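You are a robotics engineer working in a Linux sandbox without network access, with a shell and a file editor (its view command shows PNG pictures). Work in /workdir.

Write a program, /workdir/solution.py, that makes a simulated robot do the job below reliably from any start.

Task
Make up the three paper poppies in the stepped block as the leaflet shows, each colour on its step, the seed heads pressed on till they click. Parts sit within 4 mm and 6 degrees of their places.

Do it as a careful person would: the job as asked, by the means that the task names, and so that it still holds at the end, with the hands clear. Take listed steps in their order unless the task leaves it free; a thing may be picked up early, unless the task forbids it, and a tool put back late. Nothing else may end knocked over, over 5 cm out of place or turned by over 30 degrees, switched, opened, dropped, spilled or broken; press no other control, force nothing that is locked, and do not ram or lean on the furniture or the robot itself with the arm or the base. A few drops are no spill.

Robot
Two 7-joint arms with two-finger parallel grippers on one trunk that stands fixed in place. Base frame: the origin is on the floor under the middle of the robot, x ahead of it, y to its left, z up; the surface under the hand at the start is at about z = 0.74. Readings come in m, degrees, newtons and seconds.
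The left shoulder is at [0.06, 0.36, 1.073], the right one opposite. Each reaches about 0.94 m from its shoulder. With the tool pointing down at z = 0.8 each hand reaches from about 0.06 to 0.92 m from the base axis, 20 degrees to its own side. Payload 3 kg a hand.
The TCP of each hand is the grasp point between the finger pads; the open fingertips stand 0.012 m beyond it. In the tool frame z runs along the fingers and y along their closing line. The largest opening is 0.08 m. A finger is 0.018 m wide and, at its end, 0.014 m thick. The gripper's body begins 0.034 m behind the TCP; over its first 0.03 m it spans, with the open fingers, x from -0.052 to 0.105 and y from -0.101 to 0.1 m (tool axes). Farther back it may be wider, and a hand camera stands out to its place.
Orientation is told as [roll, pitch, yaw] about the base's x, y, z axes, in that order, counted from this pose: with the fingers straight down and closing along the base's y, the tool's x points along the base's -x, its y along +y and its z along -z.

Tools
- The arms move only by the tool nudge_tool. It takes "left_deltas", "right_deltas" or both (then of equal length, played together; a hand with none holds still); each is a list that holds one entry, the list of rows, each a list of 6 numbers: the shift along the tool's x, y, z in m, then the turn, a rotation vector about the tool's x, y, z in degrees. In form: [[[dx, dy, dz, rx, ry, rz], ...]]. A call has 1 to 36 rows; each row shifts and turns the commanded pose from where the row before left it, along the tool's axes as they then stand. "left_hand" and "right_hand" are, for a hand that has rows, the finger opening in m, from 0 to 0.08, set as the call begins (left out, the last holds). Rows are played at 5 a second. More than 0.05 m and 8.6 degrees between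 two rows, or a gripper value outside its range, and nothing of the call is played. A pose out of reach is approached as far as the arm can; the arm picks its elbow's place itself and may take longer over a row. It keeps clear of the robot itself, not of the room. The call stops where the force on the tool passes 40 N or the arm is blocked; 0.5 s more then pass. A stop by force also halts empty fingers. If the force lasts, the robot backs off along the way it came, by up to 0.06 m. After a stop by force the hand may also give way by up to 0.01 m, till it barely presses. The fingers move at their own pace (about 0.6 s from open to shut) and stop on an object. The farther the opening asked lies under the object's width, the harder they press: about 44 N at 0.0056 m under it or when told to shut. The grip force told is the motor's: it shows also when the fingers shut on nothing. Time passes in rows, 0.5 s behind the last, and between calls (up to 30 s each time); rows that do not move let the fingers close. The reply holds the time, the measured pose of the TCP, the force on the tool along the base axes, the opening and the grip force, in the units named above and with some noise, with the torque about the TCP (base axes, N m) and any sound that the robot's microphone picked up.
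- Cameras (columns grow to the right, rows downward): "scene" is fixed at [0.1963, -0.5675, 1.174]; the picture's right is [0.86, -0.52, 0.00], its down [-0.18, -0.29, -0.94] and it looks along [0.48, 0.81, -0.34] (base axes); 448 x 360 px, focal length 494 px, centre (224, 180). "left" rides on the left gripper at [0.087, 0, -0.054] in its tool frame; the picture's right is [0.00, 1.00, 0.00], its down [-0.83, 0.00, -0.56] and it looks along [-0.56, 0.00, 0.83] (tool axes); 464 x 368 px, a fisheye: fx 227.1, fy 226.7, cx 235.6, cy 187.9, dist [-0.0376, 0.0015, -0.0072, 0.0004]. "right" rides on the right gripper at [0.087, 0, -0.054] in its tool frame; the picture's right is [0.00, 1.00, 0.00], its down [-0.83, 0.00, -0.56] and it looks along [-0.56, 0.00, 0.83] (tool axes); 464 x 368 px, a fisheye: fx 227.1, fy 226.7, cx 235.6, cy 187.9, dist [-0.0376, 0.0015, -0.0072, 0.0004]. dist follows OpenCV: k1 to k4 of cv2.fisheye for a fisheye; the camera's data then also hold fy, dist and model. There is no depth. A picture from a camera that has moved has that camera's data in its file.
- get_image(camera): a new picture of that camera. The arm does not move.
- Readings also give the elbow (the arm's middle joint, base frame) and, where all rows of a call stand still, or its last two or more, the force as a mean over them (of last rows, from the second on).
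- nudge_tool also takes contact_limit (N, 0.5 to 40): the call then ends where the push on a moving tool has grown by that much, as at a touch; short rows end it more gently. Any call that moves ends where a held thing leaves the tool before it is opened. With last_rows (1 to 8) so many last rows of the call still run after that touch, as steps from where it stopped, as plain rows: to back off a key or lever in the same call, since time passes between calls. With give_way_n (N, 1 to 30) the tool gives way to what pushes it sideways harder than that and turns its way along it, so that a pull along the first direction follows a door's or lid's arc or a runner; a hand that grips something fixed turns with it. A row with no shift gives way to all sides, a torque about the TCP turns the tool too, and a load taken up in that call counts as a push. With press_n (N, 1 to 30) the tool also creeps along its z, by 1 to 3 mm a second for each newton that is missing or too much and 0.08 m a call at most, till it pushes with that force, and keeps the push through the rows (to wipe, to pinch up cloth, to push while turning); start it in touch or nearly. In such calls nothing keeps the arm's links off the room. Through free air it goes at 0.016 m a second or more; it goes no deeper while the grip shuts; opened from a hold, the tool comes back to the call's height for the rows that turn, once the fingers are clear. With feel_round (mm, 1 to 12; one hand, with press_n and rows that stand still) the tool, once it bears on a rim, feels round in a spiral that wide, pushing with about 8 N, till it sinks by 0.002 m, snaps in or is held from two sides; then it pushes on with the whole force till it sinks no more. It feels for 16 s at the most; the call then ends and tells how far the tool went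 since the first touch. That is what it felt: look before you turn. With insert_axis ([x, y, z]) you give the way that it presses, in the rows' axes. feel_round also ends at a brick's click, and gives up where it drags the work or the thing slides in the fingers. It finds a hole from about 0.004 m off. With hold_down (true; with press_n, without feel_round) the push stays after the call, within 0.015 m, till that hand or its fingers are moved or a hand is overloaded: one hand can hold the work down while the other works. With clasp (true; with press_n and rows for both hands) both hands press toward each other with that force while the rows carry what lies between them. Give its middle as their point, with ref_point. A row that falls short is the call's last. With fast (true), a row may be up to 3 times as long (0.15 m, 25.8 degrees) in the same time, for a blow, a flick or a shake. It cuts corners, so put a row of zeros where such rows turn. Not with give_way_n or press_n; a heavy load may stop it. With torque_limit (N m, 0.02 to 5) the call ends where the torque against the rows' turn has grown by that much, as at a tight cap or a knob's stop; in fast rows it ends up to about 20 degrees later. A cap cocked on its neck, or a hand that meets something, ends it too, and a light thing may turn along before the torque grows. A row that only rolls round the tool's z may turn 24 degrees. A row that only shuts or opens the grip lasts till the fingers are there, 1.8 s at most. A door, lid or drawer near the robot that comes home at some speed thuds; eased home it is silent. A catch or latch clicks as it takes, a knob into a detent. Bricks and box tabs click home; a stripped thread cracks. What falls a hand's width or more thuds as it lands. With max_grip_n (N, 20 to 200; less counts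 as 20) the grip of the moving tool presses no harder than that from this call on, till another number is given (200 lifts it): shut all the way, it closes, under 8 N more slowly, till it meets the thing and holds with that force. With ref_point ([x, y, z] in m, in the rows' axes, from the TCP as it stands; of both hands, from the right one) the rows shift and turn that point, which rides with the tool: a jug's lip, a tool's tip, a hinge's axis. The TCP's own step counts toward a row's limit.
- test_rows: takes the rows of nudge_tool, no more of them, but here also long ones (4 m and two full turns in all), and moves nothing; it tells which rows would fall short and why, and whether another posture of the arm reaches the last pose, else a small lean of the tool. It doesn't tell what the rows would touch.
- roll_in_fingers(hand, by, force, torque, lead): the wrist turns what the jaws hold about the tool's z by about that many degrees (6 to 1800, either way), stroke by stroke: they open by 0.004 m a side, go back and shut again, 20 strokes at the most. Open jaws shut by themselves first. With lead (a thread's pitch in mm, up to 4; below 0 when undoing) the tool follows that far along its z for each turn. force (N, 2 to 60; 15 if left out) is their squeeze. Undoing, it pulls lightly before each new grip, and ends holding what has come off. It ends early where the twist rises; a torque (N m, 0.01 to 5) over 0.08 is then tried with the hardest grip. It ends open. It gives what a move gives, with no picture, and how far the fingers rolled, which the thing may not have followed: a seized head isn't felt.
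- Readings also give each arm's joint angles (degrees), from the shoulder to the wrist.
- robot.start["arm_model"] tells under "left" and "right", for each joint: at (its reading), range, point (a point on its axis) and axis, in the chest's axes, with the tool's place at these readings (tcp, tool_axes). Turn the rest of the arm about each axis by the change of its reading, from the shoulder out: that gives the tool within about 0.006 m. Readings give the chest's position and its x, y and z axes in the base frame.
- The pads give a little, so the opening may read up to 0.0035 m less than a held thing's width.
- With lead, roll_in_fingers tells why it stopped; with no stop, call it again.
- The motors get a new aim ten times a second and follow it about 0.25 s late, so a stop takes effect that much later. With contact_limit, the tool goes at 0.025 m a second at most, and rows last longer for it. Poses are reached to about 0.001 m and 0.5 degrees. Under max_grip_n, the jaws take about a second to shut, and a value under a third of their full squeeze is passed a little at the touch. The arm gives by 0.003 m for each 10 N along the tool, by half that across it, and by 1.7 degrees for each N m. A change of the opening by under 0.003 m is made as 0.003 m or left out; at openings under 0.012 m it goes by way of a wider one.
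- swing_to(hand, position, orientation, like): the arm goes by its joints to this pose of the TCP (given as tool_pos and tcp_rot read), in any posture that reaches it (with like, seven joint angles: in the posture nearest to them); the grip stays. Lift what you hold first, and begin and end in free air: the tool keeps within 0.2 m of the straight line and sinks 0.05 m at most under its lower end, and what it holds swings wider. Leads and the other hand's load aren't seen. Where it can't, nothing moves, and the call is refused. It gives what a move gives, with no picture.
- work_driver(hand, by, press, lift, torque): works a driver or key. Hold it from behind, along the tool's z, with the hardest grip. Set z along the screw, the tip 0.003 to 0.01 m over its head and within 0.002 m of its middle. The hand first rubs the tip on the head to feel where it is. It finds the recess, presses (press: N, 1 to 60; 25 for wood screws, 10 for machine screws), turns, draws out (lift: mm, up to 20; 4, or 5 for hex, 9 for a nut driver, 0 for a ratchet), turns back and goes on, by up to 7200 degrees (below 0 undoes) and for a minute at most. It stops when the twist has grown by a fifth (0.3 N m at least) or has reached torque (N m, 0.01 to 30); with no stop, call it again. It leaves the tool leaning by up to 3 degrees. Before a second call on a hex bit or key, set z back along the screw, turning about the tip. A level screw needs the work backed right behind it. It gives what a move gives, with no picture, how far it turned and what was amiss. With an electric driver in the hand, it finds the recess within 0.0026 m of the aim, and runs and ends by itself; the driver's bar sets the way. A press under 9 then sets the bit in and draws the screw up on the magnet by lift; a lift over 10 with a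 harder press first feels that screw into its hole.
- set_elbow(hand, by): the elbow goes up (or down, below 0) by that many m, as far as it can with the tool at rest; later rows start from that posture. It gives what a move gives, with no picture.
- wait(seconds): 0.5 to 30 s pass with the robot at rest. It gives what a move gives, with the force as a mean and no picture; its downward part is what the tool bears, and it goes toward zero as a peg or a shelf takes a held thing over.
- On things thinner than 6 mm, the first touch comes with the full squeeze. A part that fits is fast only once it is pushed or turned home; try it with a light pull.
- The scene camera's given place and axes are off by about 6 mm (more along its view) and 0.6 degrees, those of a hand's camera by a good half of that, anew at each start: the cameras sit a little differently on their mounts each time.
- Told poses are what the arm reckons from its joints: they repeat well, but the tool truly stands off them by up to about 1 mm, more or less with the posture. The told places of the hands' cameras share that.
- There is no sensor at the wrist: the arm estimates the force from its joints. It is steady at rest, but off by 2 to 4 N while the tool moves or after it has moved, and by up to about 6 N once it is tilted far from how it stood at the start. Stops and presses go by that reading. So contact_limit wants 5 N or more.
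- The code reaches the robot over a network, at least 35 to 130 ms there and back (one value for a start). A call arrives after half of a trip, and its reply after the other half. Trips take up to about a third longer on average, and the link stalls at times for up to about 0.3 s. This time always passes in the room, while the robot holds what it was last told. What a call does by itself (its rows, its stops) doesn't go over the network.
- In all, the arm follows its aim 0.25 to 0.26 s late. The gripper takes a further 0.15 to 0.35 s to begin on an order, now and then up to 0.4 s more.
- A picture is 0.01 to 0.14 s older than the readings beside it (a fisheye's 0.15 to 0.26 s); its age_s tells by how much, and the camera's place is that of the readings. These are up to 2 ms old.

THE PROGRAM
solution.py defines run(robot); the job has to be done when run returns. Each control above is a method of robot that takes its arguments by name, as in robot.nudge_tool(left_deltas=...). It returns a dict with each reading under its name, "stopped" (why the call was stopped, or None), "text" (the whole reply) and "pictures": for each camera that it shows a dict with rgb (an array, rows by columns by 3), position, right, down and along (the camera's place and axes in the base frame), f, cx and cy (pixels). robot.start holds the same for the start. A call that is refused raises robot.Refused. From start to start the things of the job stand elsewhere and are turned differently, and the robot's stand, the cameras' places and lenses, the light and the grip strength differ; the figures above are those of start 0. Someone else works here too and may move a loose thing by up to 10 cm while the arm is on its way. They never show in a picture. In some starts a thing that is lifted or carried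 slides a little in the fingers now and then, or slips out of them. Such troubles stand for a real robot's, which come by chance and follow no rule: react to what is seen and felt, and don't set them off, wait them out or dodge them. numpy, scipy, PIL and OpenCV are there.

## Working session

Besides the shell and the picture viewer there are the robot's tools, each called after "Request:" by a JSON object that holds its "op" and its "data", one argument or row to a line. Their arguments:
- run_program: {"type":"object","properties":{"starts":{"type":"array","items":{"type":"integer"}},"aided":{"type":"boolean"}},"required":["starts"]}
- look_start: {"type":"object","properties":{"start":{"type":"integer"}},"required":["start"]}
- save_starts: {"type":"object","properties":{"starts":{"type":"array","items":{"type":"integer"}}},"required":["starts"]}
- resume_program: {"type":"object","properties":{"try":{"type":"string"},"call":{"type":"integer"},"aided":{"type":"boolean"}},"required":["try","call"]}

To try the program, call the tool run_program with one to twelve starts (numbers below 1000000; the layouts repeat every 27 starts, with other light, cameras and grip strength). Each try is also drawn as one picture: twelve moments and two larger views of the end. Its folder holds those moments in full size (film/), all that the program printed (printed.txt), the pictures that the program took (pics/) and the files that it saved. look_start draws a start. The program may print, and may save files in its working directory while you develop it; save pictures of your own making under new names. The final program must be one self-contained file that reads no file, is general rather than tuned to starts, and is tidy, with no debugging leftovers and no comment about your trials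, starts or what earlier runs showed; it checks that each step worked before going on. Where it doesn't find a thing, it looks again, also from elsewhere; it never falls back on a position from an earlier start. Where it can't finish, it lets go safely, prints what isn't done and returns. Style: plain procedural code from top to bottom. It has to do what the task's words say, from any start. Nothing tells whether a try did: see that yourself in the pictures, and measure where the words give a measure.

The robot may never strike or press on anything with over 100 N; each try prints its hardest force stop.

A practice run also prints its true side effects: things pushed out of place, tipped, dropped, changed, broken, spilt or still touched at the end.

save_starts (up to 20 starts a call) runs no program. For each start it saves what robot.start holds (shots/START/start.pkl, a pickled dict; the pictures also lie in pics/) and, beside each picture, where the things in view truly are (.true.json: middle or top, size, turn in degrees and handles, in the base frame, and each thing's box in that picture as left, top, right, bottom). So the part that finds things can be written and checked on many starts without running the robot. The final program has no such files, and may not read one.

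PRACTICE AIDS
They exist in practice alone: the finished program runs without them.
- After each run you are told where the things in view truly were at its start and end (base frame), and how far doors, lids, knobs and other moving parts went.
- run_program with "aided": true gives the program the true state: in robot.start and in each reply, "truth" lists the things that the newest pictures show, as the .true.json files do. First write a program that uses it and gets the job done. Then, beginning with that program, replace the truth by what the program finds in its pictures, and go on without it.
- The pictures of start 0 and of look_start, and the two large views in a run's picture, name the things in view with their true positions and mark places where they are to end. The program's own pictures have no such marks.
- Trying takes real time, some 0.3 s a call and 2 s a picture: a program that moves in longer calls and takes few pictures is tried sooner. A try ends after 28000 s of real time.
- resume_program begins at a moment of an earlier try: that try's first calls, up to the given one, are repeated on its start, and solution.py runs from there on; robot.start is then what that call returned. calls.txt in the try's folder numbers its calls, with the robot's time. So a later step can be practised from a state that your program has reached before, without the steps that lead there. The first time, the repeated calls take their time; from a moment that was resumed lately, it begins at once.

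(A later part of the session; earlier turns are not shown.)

```bash
cd /workdir && cat dev/p1.py dev/p2.py
```

```text
"""Makes up three paper poppies in the stepped block.

Things are found with the hand cameras, by fitting their outlines to the pictures.
Poses are 4 x 4 matrices; a part's own z runs up its axis from its foot.
"""
from collections import Counter
from itertools import product

import cv2
import numpy as np
from scipy.spatial.transform import Rotation

MM = 0.001
TABLE = 0.74
UP = np.array([0.0, 0.0, 1.0])


# ---------------------------------------------------------------- geometry

def frame(position=(0, 0, 0), rotation=np.eye(3)):
    pose = np.eye(4)
    pose[:3, :3], pose[:3, 3] = rotation, position
    return pose


def turn(axes, degrees):
    return Rotation.from_euler(axes, degrees, degrees=True).as_matrix()


def carry(pose, points):
    return np.asarray(points, float) @ pose[:3, :3].T + pose[:3, 3]


def shifted(pose, by):
    return frame(pose[:3, 3] + by, pose[:3, :3])


def spun(pose, point, degrees):
    """The pose, turned about the vertical through a point."""
    return frame(point, turn('z', degrees)) @ frame(-point) @ pose


def unit(vectors):
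    return vectors / (np.linalg.norm(vectors, axis=-1, keepdims=True) + 1e-12)


def heading(vector):
    return np.degrees(np.arctan2(vector[1], vector[0]))


def angle(a, b):
    return np.degrees(np.arccos(np.clip(unit(a) @ unit(b), -1, 1)))


def apart(a, b):
    """Level distance between two poses."""
    return np.linalg.norm(a[:2, 3] - b[:2, 3])


def tool_axes(yaw, pitch=0):
    """Fingers down at pitch 0; a positive pitch raises the camera's side."""
    return turn('xyz', [0, pitch, yaw]) @ np.diag([-1.0, 1.0, -1.0])


# ---------------------------------------------------------------- shapes: lists of (convex piece, colour)

def lathe(*profile):
    """Points of a turned body, from (radius, height) pairs in mm."""
    a = np.radians(np.arange(0, 360, 15))
    return np.vstack([np.c_[r * np.cos(a), r * np.sin(a), np.full(len(a), z)] for r, z in profile]) * MM


def box(xs, ys, zs):
    return np.array([(x, y, z) for x in xs for y in ys for z in zs], float) * MM


def cup_shape(colour, petals, rim, top, belly):
    along = np.linspace(-1, 1, 9)
    a, radius = np.pi / petals * along, rim - 0.06 * rim * along ** 2 + 0.3 * along
    edge = np.c_[radius * np.cos(a), radius * np.sin(a), top - 3.9 * along ** 2 - along] * MM
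    petal = np.vstack([edge, lathe((11, 0), *belly)])
    wall = [(petal @ turn('z', -360 / petals * (k + 0.055)), colour) for k in range(petals)]
    return wall + [(lathe((2.6, 8)), 'hole')]


def pad_shape(opening):
    half = opening / MM / 2
    pad = np.vstack([box((-9, 9), (half + 0.8, half + 9.3), (-4.8,)), box((-9, 9), (half, half + 9.4), (10.1,)),
                     box((-6.5, 6.5), (half,), (1.5, 6))])
    return [(pad, 'dark'), (pad * [1, -1, 1], 'dark')]


def finger_pieces(opening):
    half = opening / MM / 2
    bend = box((-9, 9), (half + 8, half + 15), (-5,))
    knee = box((-10, 10), (half + 20, half + 28), (-18,))
    tip = np.vstack([box((-9, 9), (half, half + 14), (11,)), box((-9, 9), (half, half + 15), (-5,))])
    finger = [tip, np.vstack([bend, knee]), np.vstack([knee, box((-13, 13), (half + 14, half + 32), (-34,))])]
    return finger + [piece * [1, -1, 1] for piece in finger]


CAMERA = frame((0.0867, 0, -0.0536), turn('y', -34.22) @ turn('z', 90))
PALM = [box((-20, 20), (y, y + 20), (-34, -45)) for y in range(-100, 100, 20)]
COLOURS = ('orange', 'yellow', 'pink')
STEP_TOPS = (54, 42, 30)
HOLES = np.array([(94 * (k - 1), 0, top) for k, top in enumerate(STEP_TOPS)]) * MM
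LEAF = np.array([(x, side * y, z) for side in (1, -1) for x, y, z in
                 ((8, 3.4, 4.2), (26, 11.4, 13.4), (32, 10.4, 15.9), (38, 5.8, 18.4), (42.8, 0, 19.8))]) * MM
SHAPES = {
    'block': [(box((-141, 94 * k - 47), (-35.8, 35.8), (0, top)), 'grey') for k, top in enumerate(STEP_TOPS)]
             + [(lathe((4.7, 0)) + hole, 'hole') for hole in HOLES],
    'rack': [(box((-82, 82), (-24, 24), (0, 26)), None)],
    'stem': [(lathe((3.8, 0), (4.3, 0.5), (4.3, 112)), 'green'), (lathe((4.3, 43.5), (7.5, 48), (7.5, 50)), 'green'),
             (lathe((2.5, 112), (2.5, 137)), None)],
    'collar': [(lathe((9, 0), (9, 19.8)), 'green'), (LEAF, 'green'), (LEAF * [-1, 1, 1], 'green'),
               (lathe((4.8, 19.8)), 'hole')],
    'head': [(lathe((8.5, 0.2), (10, 9), (10.6, 18.4)), 'dark'),
             (lathe((8.8, 18.4), (8.7, 22), (8.3, 27), (7.6, 30.6)), 'pale')],
    **{'large ' + colour: cup_shape(colour, 5, 41.3, 29, ((24, 7), (34, 16))) for colour in COLOURS},
    **{'small ' + colour: cup_shape(colour, 4, 28.3, 27, ((21, 7), (24.5, 16))) for colour in COLOURS},
}
PALE_END = SHAPES['head'][1:]


# ---------------------------------------------------------------- pictures

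def project(view, points):
    """Pixels of world points in a fisheye view."""
    x, y, z = np.moveaxis((points - view['pose'][:3, 3]) @ view['pose'][:3, :3], -1, 0)
    r = np.hypot(x, y) + 1e-9
    t = np.minimum(np.arctan2(r, z), 1.4)
    scale = t * np.polyval([*view['dist'][::-1], 1], t * t) / r
    return np.stack([view['cx'] + view['f'] * x * scale, view['cy'] + view['fy'] * y * scale], -1)


def sample(image, pixels, nearest=False):
    pixels = pixels.astype(np.float32)
    return cv2.remap(image, pixels[..., 0], pixels[..., 1], cv2.INTER_NEAREST if nearest else cv2.INTER_LINEAR)


def chroma(rgb):
    r, g, b = np.moveaxis(rgb / rgb.sum(-1, keepdims=True), -1, 0)
    return (r - g) / 2 ** 0.5, (r + g - 2 * b) / 6 ** 0.5


def colour_masks(rgb):
    """Masks by colour, of a picture that is scaled to make the table white."""
    x, y = chroma(rgb + 0.01)
    strength, hue = np.hypot(x, y), np.degrees(np.arctan2(y, x))
    light = rgb.mean(-1)
    masks = {
        'green': (strength > 0.075) & ((hue > 135) | (hue < -165)),
        'orange': (strength > 0.17) & (hue > 40) & (hue < 71),
        'yellow': (strength > 0.11) & (hue >= 71) & (hue < 105),
        'pink': (strength > 0.11) & (hue > -40) & (hue < 10),
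        'pale': (x < -0.027) & (x > -0.1) & (abs(y) < 0.045),
        'table': (abs(x) < 0.03) & (abs(y) < 0.045) & (light > 0.5),
    }
    around = [cv2.morphologyEx(light, cv2.MORPH_CLOSE, np.ones((n, n), np.uint8)) for n in (21, 51)]
    masks['hole'] = light < 0.75 * around[0]
    masks['dark'] = (light < 0.6 * around[1]) & (strength < 0.2) & ~masks['green'] & ((y < -0.03) | (light < 0.3))
    masks['grey'] = (y < -0.045) & (abs(x + 0.02) < 0.05) & ~masks['dark']
    masks['table'] = cv2.erode((masks['table'] & ~masks['hole']).astype(np.uint8), np.ones((5, 5), np.uint8))
    return {name: mask.astype(np.uint8) for name, mask in masks.items()}


def make_view(picture, pose, wood):
    """A picture made ready for fitting; pose is the camera's, wood the table's colour in that camera."""
    view = {key: picture[key] for key in ('f', 'fy', 'cx', 'cy', 'dist')}
    view['pose'] = pose
    rgb = cv2.GaussianBlur(picture['rgb'].astype(np.float32), (0, 0), 0.8)
    rows, columns = np.indices(rgb.shape[:2])
    view['open'] = ((np.hypot(columns - view['cx'], rows - view['cy']) < view['f'] * 0.97)
                    & (rows > 1) & (rows < rgb.shape[0] - 2)).astype(np.uint8)
    on_table = (np.hypot(*chroma(rgb / wood + 0.01)) < 0.04) & (view['open'] > 0)
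    view['rgb'] = rgb / np.median(rgb[on_table], 0) if on_table.sum() > 5000 else rgb / wood
    view.update(colour_masks(view['rgb']))
    return view


def hide(view, pieces, pose):
    """The view without what these convex pieces cover."""
    mask = view['open'].copy()
    for piece in pieces:
        hull = cv2.convexHull(project(view, carry(pose, piece)).round().astype(np.int32))
        cv2.fillConvexPoly(mask, hull, 0)
        cv2.polylines(mask, [hull], True, 0, 5)
    return {**view, 'open': mask}


def hide_things(view, things):
    for thing in things:
        view = hide(view, [points for points, _ in SHAPES[thing['kind']]], thing['pose'])
    return view


def outline(shape, pose, view):
    """Points on a thing's outline as the camera sees it, their outward normals and their colours."""
    eye = view['pose'][:3, 3]
    pieces = [(carry(pose, points), colour) for points, colour in shape]
    axis = unit(np.vstack([points for points, _ in pieces]).mean(0) - eye)
    across = unit(np.cross(axis, view['pose'][:3, 1]))
    basis = np.array([across, np.cross(axis, across)]).T

    def flat(points):
        return view['f'] * ((points - eye) @ basis) / np.maximum((points - eye) @ axis, 0.01)[:, None]

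    hulls = []
    for points, _ in pieces:
        ring = points[cv2.convexHull(flat(points).astype(np.float32), returnPoints=False)[:, 0]]
        hulls.append((ring, unit(np.cross(np.roll(ring, -1, 0) - ring, ring - eye))))
    found = []
    for k, (ring, normals) in enumerate(hulls):
        ring = np.vstack([ring, ring[:1]])
        run = np.r_[0, np.cumsum(np.linalg.norm(np.diff(flat(ring), axis=0), axis=1))]
        at = np.linspace(0, run[-1], int(np.clip(run[-1] / 2, 12, 200)), endpoint=False)
        points = np.stack([np.interp(at, run, ring[:, i]) for i in range(3)], 1)
        free = np.full(len(at), pieces[k][1] is not None)
        for j, (_, sides) in enumerate(hulls):
            if j != k and 'hole' not in (pieces[j][1], pieces[k][1]):
                free &= (unit(points - eye) @ sides.T).max(1) > (1e-4 if j < k else -1e-4)
        found.append((points[free], normals[np.searchsorted(run, at[free], 'right') - 1],
                      np.full(free.sum(), pieces[k][1], object)))
    return [np.concatenate(column) for column in zip(*found)]


def edges(shape, pose, view, reach):
    """How many pixels outward the picture's edge lies from each visible outline point (nan: none in reach)."""
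    points, normals, colours = outline(shape, pose, view)
    seen = sample(view['open'], project(view, points[None]), True)[0] > 0 if len(points) else []
    points, normals, colours = points[seen], normals[seen], colours[seen]
    pixel = np.linalg.norm(points - view['pose'][:3, 3], axis=1) / view['f']
    if not len(points):
        return points, normals, pixel, np.zeros(0)
    steps = np.arange(-reach - 2.25, reach + 2.5, 0.5)
    lines = project(view, points[:, None] + (normals * pixel[:, None])[:, None] * steps[:, None])
    inside = np.zeros(lines.shape[:2], bool)
    for colour in set(colours):
        inside[colours == colour] = sample(view[colour], lines[colours == colour], True)
    middles = steps[:-1] + 0.25
    leaves = inside[:, :-1] & ~inside[:, 1:] & (abs(middles) <= reach) & (sample(view['open'], lines, True)[:, 1:] > 0)
    offset = middles[np.where(leaves, abs(middles), 99).argmin(1)]
    sharpness = (np.diff(sample(view['rgb'], lines), axis=1) ** 2).sum(-1) ** 2 + 1e-12
    for _ in range(3):
        weight = sharpness * np.exp(-0.5 * ((middles - offset[:, None]) / 1.3) ** 2)
        offset = weight @ middles / weight.sum(1)
    return points, normals / pixel[:, None], pixel, np.where(leaves.any(1), offset, np.nan)


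def fit(shape, guess, views, shift, twist, about=None, reach=8):
    """Moves a guessed pose till the thing's outline lies on the pictures' edges.

    shift (mm) and twist (degrees) tell how unsure the guess is, along the axes and round the origin of `about`.
    Returns the pose and the share of the visible outline that matches.
    """
    if not views:
        return guess, 0
    about = frame(guess[:3, 3]) if about is None else about
    doubt = np.r_[np.ones(3) * shift * MM, np.radians(np.ones(3) * twist)] + 1e-7
    change, pose = np.zeros(6), guess
    for span in (reach, reach, reach, reach / 2, reach / 2, 3, 3, 2.5, 2.5):
        points, normals, _, offset = map(np.concatenate, zip(*(edges(shape, pose, view, max(span, 2.5))
                                                               for view in views)))
        good = np.isfinite(offset)
        slope = np.hstack([normals @ about[:3, :3],
                           np.cross(points - about[:3, 3], normals) @ about[:3, :3]])[good] * doubt
        step = np.zeros(6)
        for _ in range(3):
            weight = 1 / (1 + ((offset[good] - slope @ step) / max(span / 3, 0.8)) ** 2) ** 2
            step = np.linalg.solve((slope.T * weight) @ slope + np.eye(6), (slope.T * weight) @ offset[good] - change)
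        change += step
        motion = change * doubt
        pose = about @ frame(motion[:3], Rotation.from_rotvec(motion[3:]).as_matrix()) @ np.linalg.inv(about) @ guess
    return pose, (abs(offset[good]) < 1.5).sum() / max(len(offset), 15)


def best_fit(shape, guesses, views, shift, twist, **options):
    return max((fit(shape, guess, views, shift, twist, **options) for guess in guesses), key=lambda found: found[1])


def inner_cup(large, views):
    """The pose of the small cup in a large one, and how clearly it shows: its notched far rim is the lighter."""
    a = np.radians(np.arange(0, 360, 2))
    out = np.c_[np.cos(a), np.sin(a), 0 * a]
    wall = (UP + 0.345 * out) * MM
    rim = 0.019 * out + wall * (26.5 - 3.9 * np.exp(-abs((np.degrees(a) - 1.5) % 90 - 45) / 11))[:, None]
    poses = [large @ frame(UP * 0.008, turn('z', yaw)) for yaw in range(90)]
    nudges = np.array([[(x / 2, y / 2)] for x in range(-2, 3) for y in range(-2, 3)])
    scores = np.zeros(len(poses))
    for view in views:
        light = np.log(view['rgb'].mean(-1) + 0.01)
        away = unit((large[:3, 3] - view['pose'][:3, 3]) * [1, 1, 0])
        for k, pose in enumerate(poses):
            weight = np.clip(out @ pose[:3, :3].T @ away + 0.3, 0, 0.3)
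            below, above = (sample(light, project(view, carry(pose, rim + by * wall)) + nudges) for by in (-0.4, 0.4))
            scores[k] += (np.clip(below - above, -0.15, 0.15) @ weight).max() / weight.sum() / len(views)
    return poses[scores.argmax()], scores.max()


def camera_mount(pictures, wood):
    """Where a hand's camera truly sits on the tool, from where the open finger pads show."""
    views = [make_view(picture, CAMERA, wood) for picture in pictures]
    about = frame(CAMERA[:3, 3])
    guesses = [frame(CAMERA[:3, :3] @ [x, y, 0]) for x in (-0.004, 0.004) for y in (-0.004, 0.004)]
    pads, _ = best_fit(pad_shape(0.08), guesses, views[:2], 4, 0.1, about=about, reach=16)
    pads, match = fit(pad_shape(0.08), pads, views, 4, 0.1, about=about, reach=4)
    return np.linalg.inv(pads) @ CAMERA, match


# ---------------------------------------------------------------- finding things

CELL = 0.003
GRID = np.stack(np.meshgrid(np.arange(0.2, 1.1, CELL), np.arange(-0.5, 0.9, CELL), indexing='ij'), -1)


def from_above(views, colour, height):
    """For each cell of a level plane: the share of the views, nearer ones first, that show the colour there."""
    points = np.dstack([GRID, np.full(GRID.shape[:2], TABLE + height)])
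    total, weights = 0, 1e-6
    for view in views:
        pixels = project(view, points)
        weight = sample(view['open'], pixels, True) / ((points - view['pose'][:3, 3]) ** 2).sum(-1) ** 2
        total, weights = total + weight * sample(view[colour], pixels, True), weights + weight
    return total / weights


def patches(mask, least, most):
    """Middle and long direction of each patch of the grid whose area in square cm lies in this range."""
    count, labels, stats, _ = cv2.connectedComponentsWithStats(mask.astype(np.uint8))
    for k in range(1, count):
        if least <= stats[k, cv2.CC_STAT_AREA] * (100 * CELL) ** 2 <= most:
            cells = GRID[labels == k]
            yield cells.mean(0), heading(np.linalg.svd(cells - cells.mean(0), full_matrices=False)[2][0])


def nearest_views(views, pose, count=3):
    showing = [view for view in views if sample(view['open'], project(view, pose[None, None, :3, 3]), True).any()]
    return sorted(showing, key=lambda view: np.linalg.norm(view['pose'][:3, 3] - pose[:3, 3]))[:count]


def middle(kind, pose):
    return carry(pose, [0, 0, 0.0155 if kind == 'head' else 0])


def fit_resting(kind, guess, views, reach=8):
    """Fits a thing that rests on the table, or a stem in the rack: it can only be shifted along it and turned."""
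    if kind == 'stem':
        return fit(SHAPES[kind], guess, views, np.array([4, 4, 0.5]), np.array([0.5, 0.5, 0]), reach=reach)
    shape = PALE_END if kind == 'head' and guess[2, 2] > 0.9 else SHAPES[kind]
    return fit(shape, guess, views, np.array([6, 6, 0.3]), np.array([0, 0, 25]),
               about=frame(middle(kind, guess)), reach=reach)


def resting_guesses(kind, place, direction):
    if kind == 'stem':
        return [frame([*place, TABLE + 0.006])]
    if kind == 'head':
        lying = [frame([*place, TABLE + 0.009], turn('yz', [90, direction + yaw])) for yaw in range(0, 360, 60)]
        standing = [frame([*place, TABLE + 0.0155], turn('y', tilt)) for tilt in (0, 180)]
        return [pose @ frame([0, 0, -0.0155]) for pose in lying + standing]
    yaws = {'block': (0, 180), 'collar': (0,)}.get(kind, (0, 24, 48))
    return [frame([*place, TABLE], turn('z', direction + yaw)) for yaw in yaws]


def detect(kind, views, known=()):
    """All things of a kind that these views show at rest, as (pose, match), the best match first.

    They are looked for where their colour shows, and at the known poses.
    """
    colour, heights, least, most = {
        'block': ('grey', [0.03], 120, 420), 'stem': ('green', np.arange(0.035, 0.116, 0.016), 0.05, 6),
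        'collar': ('green', [0.012], 3, 40), 'head': ('pale', [0.012], 0.5, 9),
        'large': (kind[6:], [0.02], 25, 110), 'small': (kind[6:], [0.018], 8, 45)}[kind.split()[0]]
    share = np.mean([from_above(views, colour, height) for height in heights], 0)
    shown = (share > 0.5) & (GRID[..., 0] > 0.3)
    if kind == 'stem':
        share = cv2.GaussianBlur(share, (0, 0), 1)
        shown &= share == cv2.dilate(share, np.ones((9, 9), np.uint8))
    candidates = [[pose] for pose in known] + [resting_guesses(kind, *patch) for patch in patches(shown, least, most)]
    found = []
    for guesses in candidates:
        near = nearest_views(views, shifted(guesses[0], UP * np.mean(heights)))
        best = max((fit_resting(kind, guess, near, 6) for guess in guesses), key=lambda tried: tried[1])
        found.append(fit_resting(kind, best[0], near, 6))
    return sorted(found, key=lambda thing: -thing[1])
```

```bash
cd /workdir && cat dev/p3.py dev/p4.py
```

```text
# ---------------------------------------------------------------- moving and looking

SIDE = {'left': 1, 'right': -1}
OTHER = {'left': 'right', 'right': 'left'}
CRUISE = 1.03
STILL = [[0.0] * 6]


class Trouble(Exception):
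    """A step did not go as planned."""


def shoulder(hand):
    return np.array([0.06, 0.36 * SIDE[hand], 1.073])


def tool(job, hand):
    return frame(job['reply'][hand + '_tool_pos'], turn('xyz', job['reply'][hand + '_tcp_rot']) @ tool_axes(0))


def opening_of(job, hand):
    return job['reply'][hand + '_opening']


def bearing(hand, pose):
    return heading(pose[:3, 3] - shoulder(hand))


def wrist_turn(hand, pose):
    """Degrees by which the wrist is turned from the middle of its range."""
    return (heading(pose[:3, 1]) - bearing(hand, pose) + 45 * SIDE[hand] + 90) % 360 - 180


def forearm(hand, pose):
    """Points under the wrist and the forearm, and how much farther the arm could stretch."""
    wrist = carry(pose, [0, 0, -0.207])
    back = shoulder(hand) - wrist
    joint = wrist + 0.088 * unit(back - (back @ pose[:3, 2]) * pose[:3, 2])
    span = np.linalg.norm(shoulder(hand) - joint)
    along = min((0.393 ** 2 + span ** 2 - 0.327 ** 2) / (2 * span), 0.393)
    elbow = joint + unit(shoulder(hand) - joint) * along + UP * (0.393 ** 2 - along ** 2) ** 0.5
    axis = np.vstack([np.linspace(wrist, joint, 5), np.linspace(joint, (joint + elbow) / 2, 9)])
    return (axis[:, None] + lathe((50, -25), (25, -52))).reshape(-1, 3), 0.719 - span


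def rows_through(hand, poses, step=0.045):
    """Rows along straight lines through these poses, turning the way round that the wrist can go."""
    path = poses[:1]
    for start, goal in zip(poses, poses[1:]):
        spin = wrist_turn(hand, goal) + bearing(hand, goal) - wrist_turn(hand, start) - bearing(hand, start)
        lean = Rotation.from_matrix((turn('z', spin) @ start[:3, :3]).T @ goal[:3, :3]).as_rotvec(degrees=True)
        shift = goal[:3, 3] - start[:3, 3]
        count = int(max(np.linalg.norm(shift) / step, (abs(spin) + np.linalg.norm(lean)) / 8)) + 1
        for t in np.arange(1, count + 1) / count:
            leaning = Rotation.from_rotvec(t * lean, degrees=True).as_matrix()
            path.append(frame(start[:3, 3] + t * shift, turn('z', t * spin) @ start[:3, :3] @ leaning))
    steps = [np.linalg.inv(a) @ b for a, b in zip(path, path[1:])]
    return [[*map(float, s[:3, 3]), *map(float, Rotation.from_matrix(s[:3, :3]).as_rotvec(degrees=True))]
            for s in steps]


def play(job, hand, rows, opening=None, **options):
    """Plays rows; returns why they were stopped, if they were."""
    if opening is not None:
        options[hand + '_hand'] = opening
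    for first in range(0, len(rows), 36):
        job['reply'] = job['robot'].nudge_tool(**{hand + '_deltas': [rows[first:first + 36]]}, **options)
        job['heard'] += [line for line in job['reply']['text'].splitlines() if line.startswith('heard')]
        if job['reply']['stopped']:
            break
    return job['reply']['stopped']


def set_fingers(job, hand, opening, force=20):
    play(job, hand, STILL * 7, opening, max_grip_n=force)
    return opening_of(job, hand)


def head_for(job, hand, poses, step, **options):
    """Goes through these poses; returns why it was stopped, and how far from the last it ended.

    Rows count from the commanded pose, which is not told: it is reckoned between the goal and the measured pose.
    """
    stopped = play(job, hand, rows_through(hand, [job['aim'][hand], *poses], step) + STILL, **options)
    goal, reached = poses[-1], tool(job, hand)
    miss = reached[:3, 3] - goal[:3, 3]
    twist = Rotation.from_matrix(reached[:3, :3] @ goal[:3, :3].T).as_rotvec()
    if stopped or np.linalg.norm(miss) > 0.004 or np.linalg.norm(twist) > 0.03:
        job['aim'][hand] = reached
    else:
        job['aim'][hand] = frame(goal[:3, 3] + 0.4 * miss, Rotation.from_rotvec(0.4 * twist).as_matrix() @ goal[:3, :3])
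    return stopped, np.linalg.norm(miss)


def move(job, hand, *poses, step=0.045, **options):
    """Moves through free air."""
    stopped, miss = head_for(job, hand, poses, step, **options)
    if stopped or miss > 0.015:
        raise Trouble(f'the {hand} hand did not get there: {stopped or "out of reach"}')
    return miss


def settle(job, hand, goal):
    for _ in range(4):
        if move(job, hand, goal, step=0.01) < 0.8 * MM:
            break


def feel_to(job, hand, goal):
    """Moves slowly till a touch, and returns how far from the goal that is. A stop that does not recur was none."""
    last = np.inf
    for limit in (6, 5, 5, 5):
        stopped, miss = head_for(job, hand, [goal], 0.004, contact_limit=limit)
        if not stopped or miss < 0.002 or last - miss < 0.002 or 'as much as was asked' not in stopped:
            break
        last = miss
        head_for(job, hand, [tool(job, hand) @ frame([0, 0, -0.001])], 0.004)
    return miss


def aloft(hand, pose):
    """The pose at travelling height, drawn in where it would stretch the arm out."""
    high = shifted(pose, UP * max(CRUISE - pose[2, 3], 0))
    return shifted(high, unit(shoulder(hand) - high[:3, 3]) * max(0.01 - forearm(hand, high)[1], 0))


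def unlock_elbow(job, hand):
    """An elbow that has gone past full stretch cannot bend by rows; it is swung back."""
    joints = job['reply'][hand + '_joint angles']
    if joints[3] < 27:
        high = aloft(hand, tool(job, hand))
        head_for(job, hand, [high], 0.03)
        job['reply'] = job['robot'].swing_to(hand=hand, position=high[:3, 3].tolist(),
                                             orientation=job['reply'][hand + '_tcp_rot'],
                                             like=[*joints[:3], 60, *joints[4:]])
        job['aim'][hand] = tool(job, hand)


def travel(job, hand, goal, **options):
    """Goes up, over and down, and keeps the elbow up."""
    unlock_elbow(job, hand)
    move(job, hand, aloft(hand, job['aim'][hand]), aloft(hand, goal), **options)
    if abs(job['reply'][hand + '_joint angles'][2]) > 20:
        job['reply'] = job['robot'].set_elbow(hand=hand, by=0.2)
    if goal[2, 3] < CRUISE:
        move(job, hand, goal, **({'contact_limit': 12} if crowding(job, hand, goal, 0.03) > 0.3 else {'step': 0.03}))


def park(job, hand):
    rest = frame((0.42, 0.5 * SIDE[hand], 1.05), tool_axes(0))
    if apart(tool(job, hand), rest) > 0.02:
        travel(job, hand, rest)


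def in_reach(job, hand, pose):
    rows = rows_through(hand, [tool(job, hand), aloft(hand, tool(job, hand)), aloft(hand, pose), pose], 1)
    return len(rows) > 36 or 'every row is in reach' in job['robot'].test_rows(**{hand + '_deltas': [rows]})


def snapshot(job, hand):
    return job['robot'].get_image(camera=hand)['pictures'][hand]


def view_of(job, hand, picture, pose, opening):
    view = make_view(picture, pose @ job['mount'][hand], job['wood'][hand])
    view['tool'] = pose
    return hide(view, finger_pieces(opening) + PALM, pose)


def look(job, hand):
    return view_of(job, hand, snapshot(job, hand), tool(job, hand), opening_of(job, hand))


# ---------------------------------------------------------------- planning

# Heights of the part's foot over the stem's foot: where it meets its guide, where the fit gets tight,
# where it is let go and where it ends. Play: how far off it may be there. Taps: rounds, and tries in each.
# Openings: to come over the part, to grip it, the range read while holding it, to let it go on the stem.
PARTS = {
    'stem': dict(meets=0.024, tight=0.024, let_go=0.0005, seat=0, play=0.0011, taps=(4, 4), spins=range(0, 360, 15),
                 grip=0.106, force=40, free=0.022, shut=0, holding=(0.005, 0.0095), loose=0.022),
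    'collar': dict(meets=0.137, tight=0.113, let_go=0.090, seat=0.050, play=0.0005, taps=(3, 16), spins=(0, 180),
                   grip=0.014, force=20, free=0.025, shut=0, holding=(0.012, 0.020), loose=0.028),
    'large': dict(meets=0.137, tight=0.137, let_go=0.113, seat=0.112, play=0.002, taps=(2, 3), spins=range(0, 360, 72),
                  grip=0.026, force=20, free=0.026, shut=0.0395, holding=(0.033, 0.0385), loose=0.026),
    'small': dict(meets=0.137, tight=0.137, let_go=0.1212, seat=0.12, play=0.002, taps=(2, 3), spins=range(36, 360, 90),
                  grip=0.025, force=20, free=0.005, shut=0.020, holding=(0.0135, 0.019), loose=0.005),
    'head': dict(meets=0.137, tight=0.137, let_go=0.131, seat=0.128, play=0.0013, taps=(4, 3), spins=range(0, 360, 15),
                 grip=0.0045, force=25, free=0.044, shut=0, holding=(0.014, 0.033), loose=0.022),
}
CUPS = ('large', 'small')
LEAF_YAWS = (35, -53, 20)
HEAD_TO_PRESS = frame((0, 0, 0.0305), tool_axes(0))
MARGINS = (1, 2, 4, 7)
ENOUGH, AMPLE = -12, 2.5


def facts(kind):
    return PARTS[kind.split()[0]]


def cloud(xs, ys, zs):
    return box(*(np.linspace(a, b, int(abs(b - a) / 9) + 2) for a, b in (xs, ys, zs)))


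BODY = np.vstack([cloud((-21, 21), (-102, 102), (-34, -60)), cloud((-30, 30), (-102, 102), (-75, -105)),
                  cloud((-52, -30), (-18, 18), (-40, -77)), cloud((80, 105), (-15, 15), (-45, -75)),
                  cloud((30, 100), (-12, 12), (-80, -90)), cloud((-15, 15), (-100, 90), (-145, -145)),
                  lathe(*((45, -z) for z in range(105, 200, 12)))])


def hand_points(opening):
    half = opening / MM / 2
    finger = np.vstack([cloud((-9, 9), (half, half + 14), (12, -5)),
                        cloud((-10, 10), (half + 15, half + 22), (-11, -11)),
                        cloud((-12, 12), (half + 20, half + 30), (-18, -34))])
    return np.vstack([finger, finger * [1, -1, 1], BODY])


def cells(points):
    index = np.rint((points[..., :2] - GRID[0, 0]) / CELL).astype(np.int32)
    return np.clip(index, 0, np.array(GRID.shape[:2], np.int32) - 1)


def widened(heights, by):
    return cv2.dilate(heights, cv2.getStructuringElement(cv2.MORPH_ELLIPSE, (2 * by + 1, 2 * by + 1)))


def relief(things):
    """Height of these things over the table, for each cell."""
    heights = np.zeros(GRID.shape[:2], np.float32)
    for thing in things:
        for points, _ in SHAPES[thing['kind']]:
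            points = carry(thing['pose'], points)
            hull = cv2.convexHull(cells(points)[:, ::-1].copy())
            heights = np.maximum(heights, cv2.fillConvexPoly(0 * heights, hull, points[:, 2].max() - TABLE))
    return heights


def unknown_things(views, known):
    """Heights up to which something else may stand: no view sees the table through there.

    What stands along the table's far side are leaflets, which lean back.
    """
    layers = np.cumprod([from_above(views, 'table', z) == 0 for z in np.arange(0.04, 0.26, 0.04)], 0).sum(0)
    layers[(widened(relief(known), 7) > 0) | (GRID[..., 0] < 0.36)] = 0
    leaning = np.where(GRID[..., 0] > 0.83, 2.7 * CELL * np.cumsum(layers > 0, 0), np.inf)
    heights = np.where(layers > 0, np.minimum(0.04 * layers, leaning) + 0.02, 0).astype(np.float32)
    return [widened(heights, by) for by in (0, 2, 6, 11)]


def surroundings(things):
    """The relief of these things, grown by each of the margins."""
    heights = relief(things)
    return [widened(heights + (heights > 0) * np.float32(by * 1.7 * MM), by) for by in MARGINS]


def spots(hand, pose, opening):
    """Heights and cells of points all over the hand and the forearm."""
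    points = np.vstack([carry(pose, hand_points(opening)), forearm(hand, pose)[0]])
    return points[:, 2] - TABLE, tuple(cells(points).T)


def crowding(job, hand, pose, opening):
    """0 where the hand is far from all unknown things, more the deeper it comes among them."""
    height, at = spots(hand, pose, opening)
    depths = [np.maximum(level[at] - height, 0) for level in job['unknown']]
    clashes = [min(depth.max() / scale, 1) for depth, scale in zip(depths, (0.02, 0.2))]
    return sum((depth > 0).mean() ** 0.5 for depth in depths) + sum(clashes)


def rate(job, hand, pose, opening, around):
    """How good a pose of the hand is: 4 with room all round, less where it is tight or awkward."""
    slack, twist = forearm(hand, pose)[1], abs(wrist_turn(hand, pose))
    if slack < 0.002 or twist > 150 or carry(pose, BODY)[:, 2].min() < TABLE + 0.005:
        return -np.inf
    height, at = spots(hand, pose, opening)
    room = sum((height > level[at]).all() for level in around)
    if not room:
        return -np.inf
    failures = sum(apart(pose, other) < 0.03 and np.linalg.norm(pose - other) < 0.9 for other in job['tried'])
    return (room - 4 * crowding(job, hand, pose, opening) - 1.5 * failures - angle(pose[:3, 2], -UP) / 40
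            - (twist / 150) ** 4 - 0.004 / slack)


def seat_of(job, kind, step, height='seat', spin=0):
    """A part's pose on the stem of a step."""
    yaw = spin + (LEAF_YAWS[step] if kind == 'collar' else 0)
    return job['block'] @ frame(HOLES[step] + UP * (facts(kind)[height] - PARTS['stem']['meets']), turn('z', yaw))


def flower(job, step, kinds):
    return [{'kind': kind, 'pose': seat_of(job, kind, step)} for kind in kinds]


def recipe(step):
    return ['stem', 'collar', 'large ' + COLOURS[step], 'small ' + COLOURS[step], 'head']


def things_there(job, but_part=None, but_step=None, layers=0):
    """What stands on the table now, or at worst once each flower has so many of its parts."""
    things = [{'kind': 'block', 'pose': job['block']}, *job['fixtures']]
    things += [part for part in job['loose'] if part is not but_part and not (layers and part['kind'] == 'stem')]
    for step in range(3):
        if step != but_step:
            things += flower(job, step, recipe(step)[:max(layers, len(job['built'][step]))])
    return things


def on_end(part):
    return part['kind'] == 'head' and abs(part['pose'][2, 2]) > 0.9


def grasps(part, for_building):
    """(tool pose, drawback) for the ways to grip a part; only some of them hold it as building needs."""
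    kind, pose = part['kind'], part['pose']
    point, pitches = carry(pose, UP * facts(kind)['grip']), (0, 12, -12, 22, -22, 26, 30, -30, 34, 38, 45)
    yaws, leans = np.arange(0, 360, 15), (0,)
    if kind == 'collar':
        yaws = heading(pose[:3, 0]) + np.array([0, 180, 15, 195, -15, 165])
    if kind == 'collar' and not for_building:
        for yaw in (45, 70, 90, 110, 135, 225, 250, 270, 290, 315):
            yield frame(point + UP * 0.013, tool_axes(heading(pose[:3, 0]) + yaw)), 2
    if kind == 'head' and for_building:
        yaws = [heading(pose[:3, 2])]
    elif kind == 'head':
        point, pitches, leans = middle(kind, pose), (17, -17, -26, *pitches), (0, 8, -8)
        yaws = heading(pose[:3, 2]) + np.array([0, 20, -20, 90, 100, 80, 180, 200, 160, 270, 280, 260])
    if on_end(part):
        yaws, pitches, leans = np.arange(0, 360, 15), pitches[-3:], (0,)
    elif for_building and kind != 'stem':
        pitches = (0,)
    elif kind.startswith(CUPS):
        pitches = pitches[:8]
    tips = finger_pieces(facts(kind)['free'])[::3]
    for pitch, lean, yaw in product(pitches, leans, yaws):
        pose = frame(point, tool_axes(yaw, pitch) @ turn('x', lean)) @ frame([0, 0, -0.005])
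        sunk = max(TABLE + 0.003 - carry(pose, tips)[..., 2].min(), 0)
        yield shifted(pose, UP * sunk), np.inf if on_end(part) and for_building else abs(lean) / 8


def picker(job, kind):
    """The builder takes parts up itself, but a head is handed to it, so that it holds the head by the top."""
    return OTHER[job['builder']] if kind == 'head' else job['builder']


def rated_grasps(job, part, around, for_building):
    """(rating, hand, tool pose) for the grasps that can be made, the best first."""
    hands = [picker(job, part['kind'])] if for_building else SIDE
    rated = [(rate(job, hand, pose, facts(part['kind'])['free'], around) - drawback, hand, pose)
             for hand in hands for pose, drawback in grasps(part, for_building)]
    return sorted((grasp for grasp in rated if grasp[0] > ENOUGH), key=lambda grasp: -grasp[0])


def best_rating(job, part, around, for_building):
    return max([-np.inf] + [grasp[0] for grasp in rated_grasps(job, part, around, for_building)])


def best_spin(job, kind, step, held, around):
    """(rating, spin) for the best way round to put on a part that sits at `held` in the builder's hand."""
    return max((rate(job, job['builder'], seat_of(job, kind, step, 'let_go', spin) @ np.linalg.inv(held),
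                     facts(kind)['loose'], around), spin) for spin in facts(kind)['spins'])


def building_grasps(job, part, step):
    """The grasps of a part, rated by how well it can be taken up and put on."""
    rated = rated_grasps(job, part, surroundings(things_there(job, part)), True)[:16]
    if part['kind'] == 'head':
        return rated
    around = surroundings(things_there(job, part, step))
    rated = [(rating - 4 + best_spin(job, part['kind'], step, np.linalg.inv(pose) @ part['pose'], around)[0],
              hand, pose) for rating, hand, pose in rated]
    return sorted((grasp for grasp in rated if grasp[0] > -np.inf), key=lambda grasp: -grasp[0])


def should_move(job, part, its_turn):
    """Whether a part is better moved to a free spot now than taken up where it lies at its turn."""
    now, soon, later = (surroundings(things_there(job, part, layers=0 if its_turn else n)) for n in (0, 1, 5))
    staying = best_rating(job, part, later, True)
    if part['kind'] == 'stem' or staying >= AMPLE:
        return False
    moving = best_rating(job, part, now, False)
    return moving > staying + 0.7 and (moving >= AMPLE or all(moving >= best_rating(job, part, then, False)
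                                                              for then in (soon, later)))


def free_spot(job, hand, part, held):
    """A tool pose that sets a held part down where it is easily taken up for building."""
    kind, resting = part['kind'], part['pose']
    now, later = (surroundings(things_there(job, part, layers=n)) for n in (0, 5))
    taken = (later[0] > 0) | (now[0] > 0) | (job['unknown'][0] > 0) | ~job['bare']
    space = cv2.distanceTransform((~taken).astype(np.uint8), cv2.DIST_L2, 5) * CELL
    far = np.maximum(*(np.linalg.norm(GRID - shoulder(h)[:2], axis=-1) for h in (hand, picker(job, kind))))
    way = np.linalg.norm(GRID - resting[:2, 3], axis=-1)
    worth = np.where((far < 0.75) & (GRID[..., 0] > 0.36) & (space > 0.05), np.minimum(space, 0.09) - 0.03 * way, -1)
    options = []
    for cell in np.argsort(-worth[::8, ::8], axis=None)[:25]:
        place = GRID[::8, ::8].reshape(-1, 2)[cell]
        for yaw in range(0, 360, 45):
            centre = middle(kind, resting)
            pose = frame([*place, centre[2]], turn('z', yaw)) @ frame(-centre) @ resting
            rating = rate(job, hand, pose @ np.linalg.inv(held), facts(kind)['free'], now)
            if rating > ENOUGH:
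                rating = min(rating, best_rating(job, {'kind': kind, 'pose': pose}, later, True))
                options.append((rating, pose @ np.linalg.inv(held)))
        if any(rating > 3.3 for rating, _ in options):
            break
    for _, spot in sorted(options, key=lambda option: -option[0])[:40]:
        if in_reach(job, hand, spot):
            return spot
    raise Trouble(f'there is no free spot for the {kind}')
```

```bash
cd /workdir && sed -n 1,300p dev/p5.py
```

```text
# ---------------------------------------------------------------- the survey

SURVEY = {'left': [(0.42, 0.3, 0), (0.42, 0.55, 0), (0.74, 0.55, 0), (0.79, 0.42, 180), (0.78, 0.14, 180),
                   (0.7, 0.2, 0), (0.42, 0.08, 0)],
          'right': [(0.42, -0.15, 0), (0.6, 0.0, 0), (0.78, -0.12, 180), (0.74, -0.15, 0)]}
FOUND = 0.38


def in_hand(job):
    """The held part as a thing in the room, in a list that is empty if nothing is held."""
    held = job['held']
    return [{'kind': held['kind'], 'pose': tool(job, held['hand']) @ held['pose']}] if held else []


def look_round(job, shift, sideways):
    """Views from both hands all over the table; a hand that holds a part stays that much higher."""
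    views = []
    for hand, places in SURVEY.items():
        park(job, OTHER[hand])
        held = job['held'] if job['held'] and job['held']['hand'] == hand else None
        lift = facts(held['kind'])['grip'] if held else 0
        shots = []
        for x, y, yaw in places:
            axes = tool_axes(-SIDE[hand] * (yaw + (90 - yaw) * sideways))
            travel(job, hand, frame([x + shift[0] - 0.5 * lift, y + shift[1], 1.05 + lift], axes))
            shots.append((snapshot(job, hand), tool(job, hand), in_hand(job)))
        if hand not in job['mount']:
            pictures = [shot[0] for shot in shots]
            job['wood'][hand] = np.median(pictures[0]['rgb'][20:200, 90:380], (0, 1))
            job['mount'][hand], match = camera_mount(pictures, job['wood'][hand])
            if match < FOUND:
                job['mount'][hand] = CAMERA
        views += [hide_things(view_of(job, hand, picture, pose, opening_of(job, hand)), things)
                  for picture, pose, things in shots]
    return views


def still_needed(job):
    kinds = [kind for step in range(3) for kind in recipe(step)[len(job['built'][step]):]]
    for thing in in_hand(job):
        kinds.remove(thing['kind'])
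    return kinds


def without_flowers(job, views):
    built = [thing for step in range(3) for thing in flower(job, step, job['built'][step])]
    return [hide_things(view, built) for view in views]


def find_block(job, views):
    """The block's pose, or None. It is looked for first where it was, since flowers hide much of it."""
    guesses = [pose for pose, _ in detect('block', views) if pose[0, 3] > 0.35]
    if 'block' in job:
        guesses = [job['block']] + [pose for pose in guesses if apart(pose, job['block']) < 0.15]
    for guess in guesses:
        pose, match = fit_resting('block', guess, without_flowers({**job, 'block': guess}, nearest_views(views, guess)))
        if match > FOUND:
            return pose
    return None


def find_loose(job, views):
    """The parts that are still needed. Heads come last, since a well-lit leaf looks like a head on its end."""
    views = without_flowers(job, views)
    needed, parts = still_needed(job), []
    for kind in sorted(dict.fromkeys(needed), key=lambda kind: kind == 'head'):
        leaves = widened(relief(part for part in parts if part['kind'] == 'collar'), 1)
        found = []
        for pose, match in detect(kind, views, [part['pose'] for part in job['loose'] if part['kind'] == kind]):
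            on_leaf = kind == 'head' and leaves[tuple(cells(middle(kind, pose)))] > 0
            if match > FOUND and not on_leaf and all(apart(pose, other) > 0.015 for other in found):
                found.append(pose)
        parts += [{'kind': kind, 'pose': pose} for pose in found[:needed.count(kind)]]
    return parts


def survey(job):
    """Finds the block, the loose parts and what else is in the way; looks from elsewhere while some are missing."""
    views = []
    for shift, sideways in (((0, 0), 0), ((-0.06, -0.05), 0.5), ((-0.03, 0.05), 1)):
        views += look_round(job, shift, sideways)
        block = find_block(job, views)
        if block is not None:
            job['block'] = block
            job['loose'] = find_loose(job, views)
            if len(job['loose']) == len(still_needed(job)):
                break
    if block is None:
        raise Trouble('the block is not to be seen')
    job.setdefault('builder', 'left' if job['block'][1, 3] > 0 else 'right')
    stems = sorted((part['pose'][:3, 3] for part in job['loose'] if part['kind'] == 'stem'), key=lambda foot: foot[1])
    if len(stems) == 3:
        rack = frame([*stems[1][:2], TABLE], turn('z', heading(stems[2] - stems[0])))
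        job['fixtures'] = [{'kind': 'rack', 'pose': rack}]
    job['unknown'] = unknown_things(views, things_there(job))
    job['bare'] = from_above(views, 'table', 0) > 0
    job['surveyed'] = True


# ---------------------------------------------------------------- taking parts up and setting them down

def close_look(part, views):
    """The pose of a loose part from close views."""
    kind, pose = part['kind'], part['pose']
    guesses = [pose]
    if len(views) == 1:
        guesses += resting_guesses(kind, middle(kind, pose)[:2], heading(pose[:3, 2 if kind == 'head' else 0]))
    found, match = max((fit_resting(kind, guess, views, 12) for guess in guesses), key=lambda tried: tried[1])
    if match < FOUND or np.linalg.norm(middle(kind, found) - middle(kind, pose)) > 0.015:
        raise Trouble(f'the {kind} is not where it was')
    return found


def nearest_grasp(part, like, for_building):
    return min((pose for pose, _ in grasps(part, for_building)),
               key=lambda pose: np.linalg.norm(pose[:3, :3] - like[:3, :3]))


def holds(job):
    least, most = facts(job['held']['kind'])['holding']
    return least < opening_of(job, job['held']['hand']) < most


def check_hold(job):
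    if not holds(job):
        raise Trouble(f"the {job['held']['kind']} is not in the hand")


def take_up(job, part, rated, for_building):
    """Takes a loose part with the first of the rated grasps that the arm reaches; the hand stays empty if none."""
    kind, how = part['kind'], facts(part['kind'])
    for _, hand, planned in rated[:12]:
        park(job, OTHER[hand])
        if in_reach(job, hand, planned):
            break
    else:
        return
    job['tried'].append(planned)
    travel(job, hand, shifted(planned, UP * 0.04), opening=how['free'], max_grip_n=how['force'])
    views = [look(job, hand)]
    part['pose'] = close_look(part, views)
    grasp = nearest_grasp(part, planned, for_building)
    if max(angle(grasp[:3, k], planned[:3, k]) for k in (1, 2)) > 20:
        return
    move(job, hand, shifted(grasp, UP * 0.034))
    if feel_to(job, hand, grasp) > 0.003:
        raise Trouble(f'something is in the way at the {kind}')
    views.append(look(job, hand))
    part['pose'] = close_look(part, views)
    settle(job, hand, frame(nearest_grasp(part, grasp, for_building)[:3, 3], grasp[:3, :3]))
    width = set_fingers(job, hand, how['shut'], how['force'])
    if not how['holding'][0] < width < how['holding'][1]:
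        set_fingers(job, hand, how['free'])
        raise Trouble(f'the fingers missed the {kind}')
    job['tried'].pop()
    job['loose'] = [other for other in job['loose'] if other is not part]
    job['held'] = {'kind': kind, 'hand': hand, 'pose': np.linalg.inv(tool(job, hand)) @ part['pose'],
                   'rested': part['pose'], 'taken_at': tool(job, hand), 'for_building': for_building}
    move(job, hand, shifted(tool(job, hand), UP * 0.04), step=0.01)
    check_hold(job)


def let_go(job, spot):
    """Lowers the held part till the tool is at this pose, and leaves it there."""
    hand, how = job['held']['hand'], facts(job['held']['kind'])
    travel(job, hand, shifted(spot, UP * 0.03))
    check_hold(job)
    if feel_to(job, hand, shifted(spot, UP * 0.001)) > 0.012:
        job['surveyed'] = False
        raise Trouble('the spot is not free')
    set_fingers(job, hand, how['free'])
    job['held'] = None
    move(job, hand, shifted(spot, UP * 0.045), step=0.015)


def set_down(job):
    """Puts the held part on a free spot; a head that stood on end is tipped, so that it comes to lie."""
    held = job['held']
    part = {'kind': held['kind'], 'pose': held['rested']}
    if on_end(part):
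        pivot = frame(middle('head', held['rested']), held['taken_at'][:3, :3])
        part['pose'] = pivot @ frame(rotation=turn('y', -55)) @ np.linalg.inv(pivot) @ held['rested']
    park(job, OTHER[held['hand']])
    spot = free_spot(job, held['hand'], part, held['pose'])
    job['tried'].append(spot)
    let_go(job, spot)
    job['tried'].pop()
    part['pose'] = spot @ held['pose']
    job['loose'].append(part)
    part['pose'] = close_look(part, [look(job, held['hand'])])


def relocate(job, part):
    job['moves'][part['kind']] += 1
    take_up(job, part, rated_grasps(job, part, surroundings(things_there(job, part)), False), False)
    if job['held']:
        set_down(job)


def make_room(job, kind):
    """Moves the parts to free spots that could not be taken up well where they lie."""
    for part in list(job['loose']):
        if job['moves'][part['kind']] < 6 and should_move(job, part, part['kind'] == kind):
            relocate(job, part)


def fetch(job, kind, step):
    """Takes up the handiest part of a kind for building; if none can be taken so, moves one."""
    choices = [(part, building_grasps(job, part, step)) for part in job['loose'] if part['kind'] == kind]
    if not choices:
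        raise Trouble(f'no {kind} is to be seen')
    choices.sort(key=lambda choice: -choice[1][0][0] if choice[1] else np.inf)
    for part, rated in choices:
        pose = part['pose']
        take_up(job, part, rated, True)
        if job['held'] or part['pose'] is not pose:
            return
    if kind != 'stem':
        relocate(job, choices[0][0])


# ---------------------------------------------------------------- building

PLANTED = [(lathe((4.3, 24), (4.3, 112)), 'green'), *SHAPES['stem'][1:]]
SPIRAL = np.array([turn('z', 137.5 * k) @ [0.65 * (k % 16) ** 0.5, 0, 0] for k in range(48)])


def tipped(a, b):
    """The least rotation that brings direction a to direction b."""
    return Rotation.align_vectors([b], [a])[0].as_matrix()


def squared(kind, pose):
    """A part's pose in the hand once the pads have centred it."""
    point = carry(pose, UP * facts(kind)['grip'])
    return frame(point * [1, 0, 1], tipped(pose[:3, 2], pose[:3, 2] * [1, 0, 1])) @ frame(-point) @ pose


def measure_hold(job, views, slide=1):
    """Fits the held part in the hand's own axes: it may have slid, swung or spun between the pads."""
    held = job['held']
    kind = held['kind']
    views = [{**view, 'pose': job['mount'][held['hand']]} for view in without_flowers(job, views)]
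    last, shape = squared(kind, held['pose']), SHAPES[kind]
    grip = frame(carry(last, UP * facts(kind)['grip']))
    spins = (0,) if kind in ('stem', 'head') else (-10, 0, 10)
    twist = np.array([0.3, 1.5, max(spins) / 2])
    pose, match = fit(shape, last, views, np.array([0.3, 0.3, slide]), twist, about=grip, reach=10)
    if match < 0.5:
        guesses = [grip @ frame([0, 0, drop], turn('zy', [spin, swing])) @ np.linalg.inv(grip) @ last
                   for drop in (0, 0.004, 0.008) for swing in (-8, 0, 8) for spin in spins]
        other, better = best_fit(shape, guesses, views, np.array([1, 0.3, 2]), 2 * twist, about=grip)
        if better > match + 0.25:
            pose, match = other, better
    if match < 0.3:
        raise Trouble(f'the {kind} does not sit in the hand as it should')
    held['pose'] = pose


def hand_over(job):
    """The other hand holds the head by its black end; the builder takes it by the top."""
    taker = job['builder']
    giver = OTHER[taker]
    park(job, taker)
    travel(job, giver, frame((0.45, 0, 1.0), tool_axes(-90 * SIDE[giver], -45)))
    check_hold(job)
    measure_hold(job, [look(job, giver)])
    head = in_hand(job)[0]['pose']
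    axes = tool_axes(-90 * SIDE[taker], -45)
    grasp = frame(carry(head, HEAD_TO_PRESS[:3, 3]), tipped(axes[:, 2], -head[:3, 2]) @ axes)
    views = []
    for aside in (-0.02, 0.02):
        move(job, taker, grasp @ frame([0, aside, -0.045]), opening=0.034)
        views.append(look(job, taker))
    head, match = fit(PALE_END, head, views, 2, 0.5, about=grasp, reach=10)
    if match < 0.15:
        raise Trouble('the head is not seen in the other hand')
    grasp = frame(carry(head, HEAD_TO_PRESS[:3, 3]), grasp[:3, :3])
    settle(job, taker, grasp @ frame([0, 0, -0.018]))
    if feel_to(job, taker, grasp) > 0.003 or not 0.013 < set_fingers(job, taker, 0, 200) < 0.02:
        set_fingers(job, taker, 0.034)
        move(job, taker, grasp @ frame([0, 0, -0.08]), step=0.02)
        raise Trouble('the fingers missed the head')
    job['held'].update(hand=taker, pose=np.linalg.inv(tool(job, taker)) @ head)
    set_fingers(job, giver, 0.034)
    move(job, taker, grasp @ frame([0, 0, -0.08]), step=0.02)
    check_hold(job)
    park(job, giver)


def find_mouth(job, step, views):
    """Where the next part has to enter: the step's hole, or the tip of the stem that stands in it."""
    built = job['built'][step]
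    if not built:
        block, match = fit_resting('block', job['block'], views)
        if match > FOUND:
            job['block'] = block
            hole = frame(carry(block, HOLES[step]))
            pose, match = fit([(lathe((4.7, 0)), 'hole')], hole, views, np.array([1, 1, 0.3]), 0, reach=4)
        point = np.zeros(3)
```

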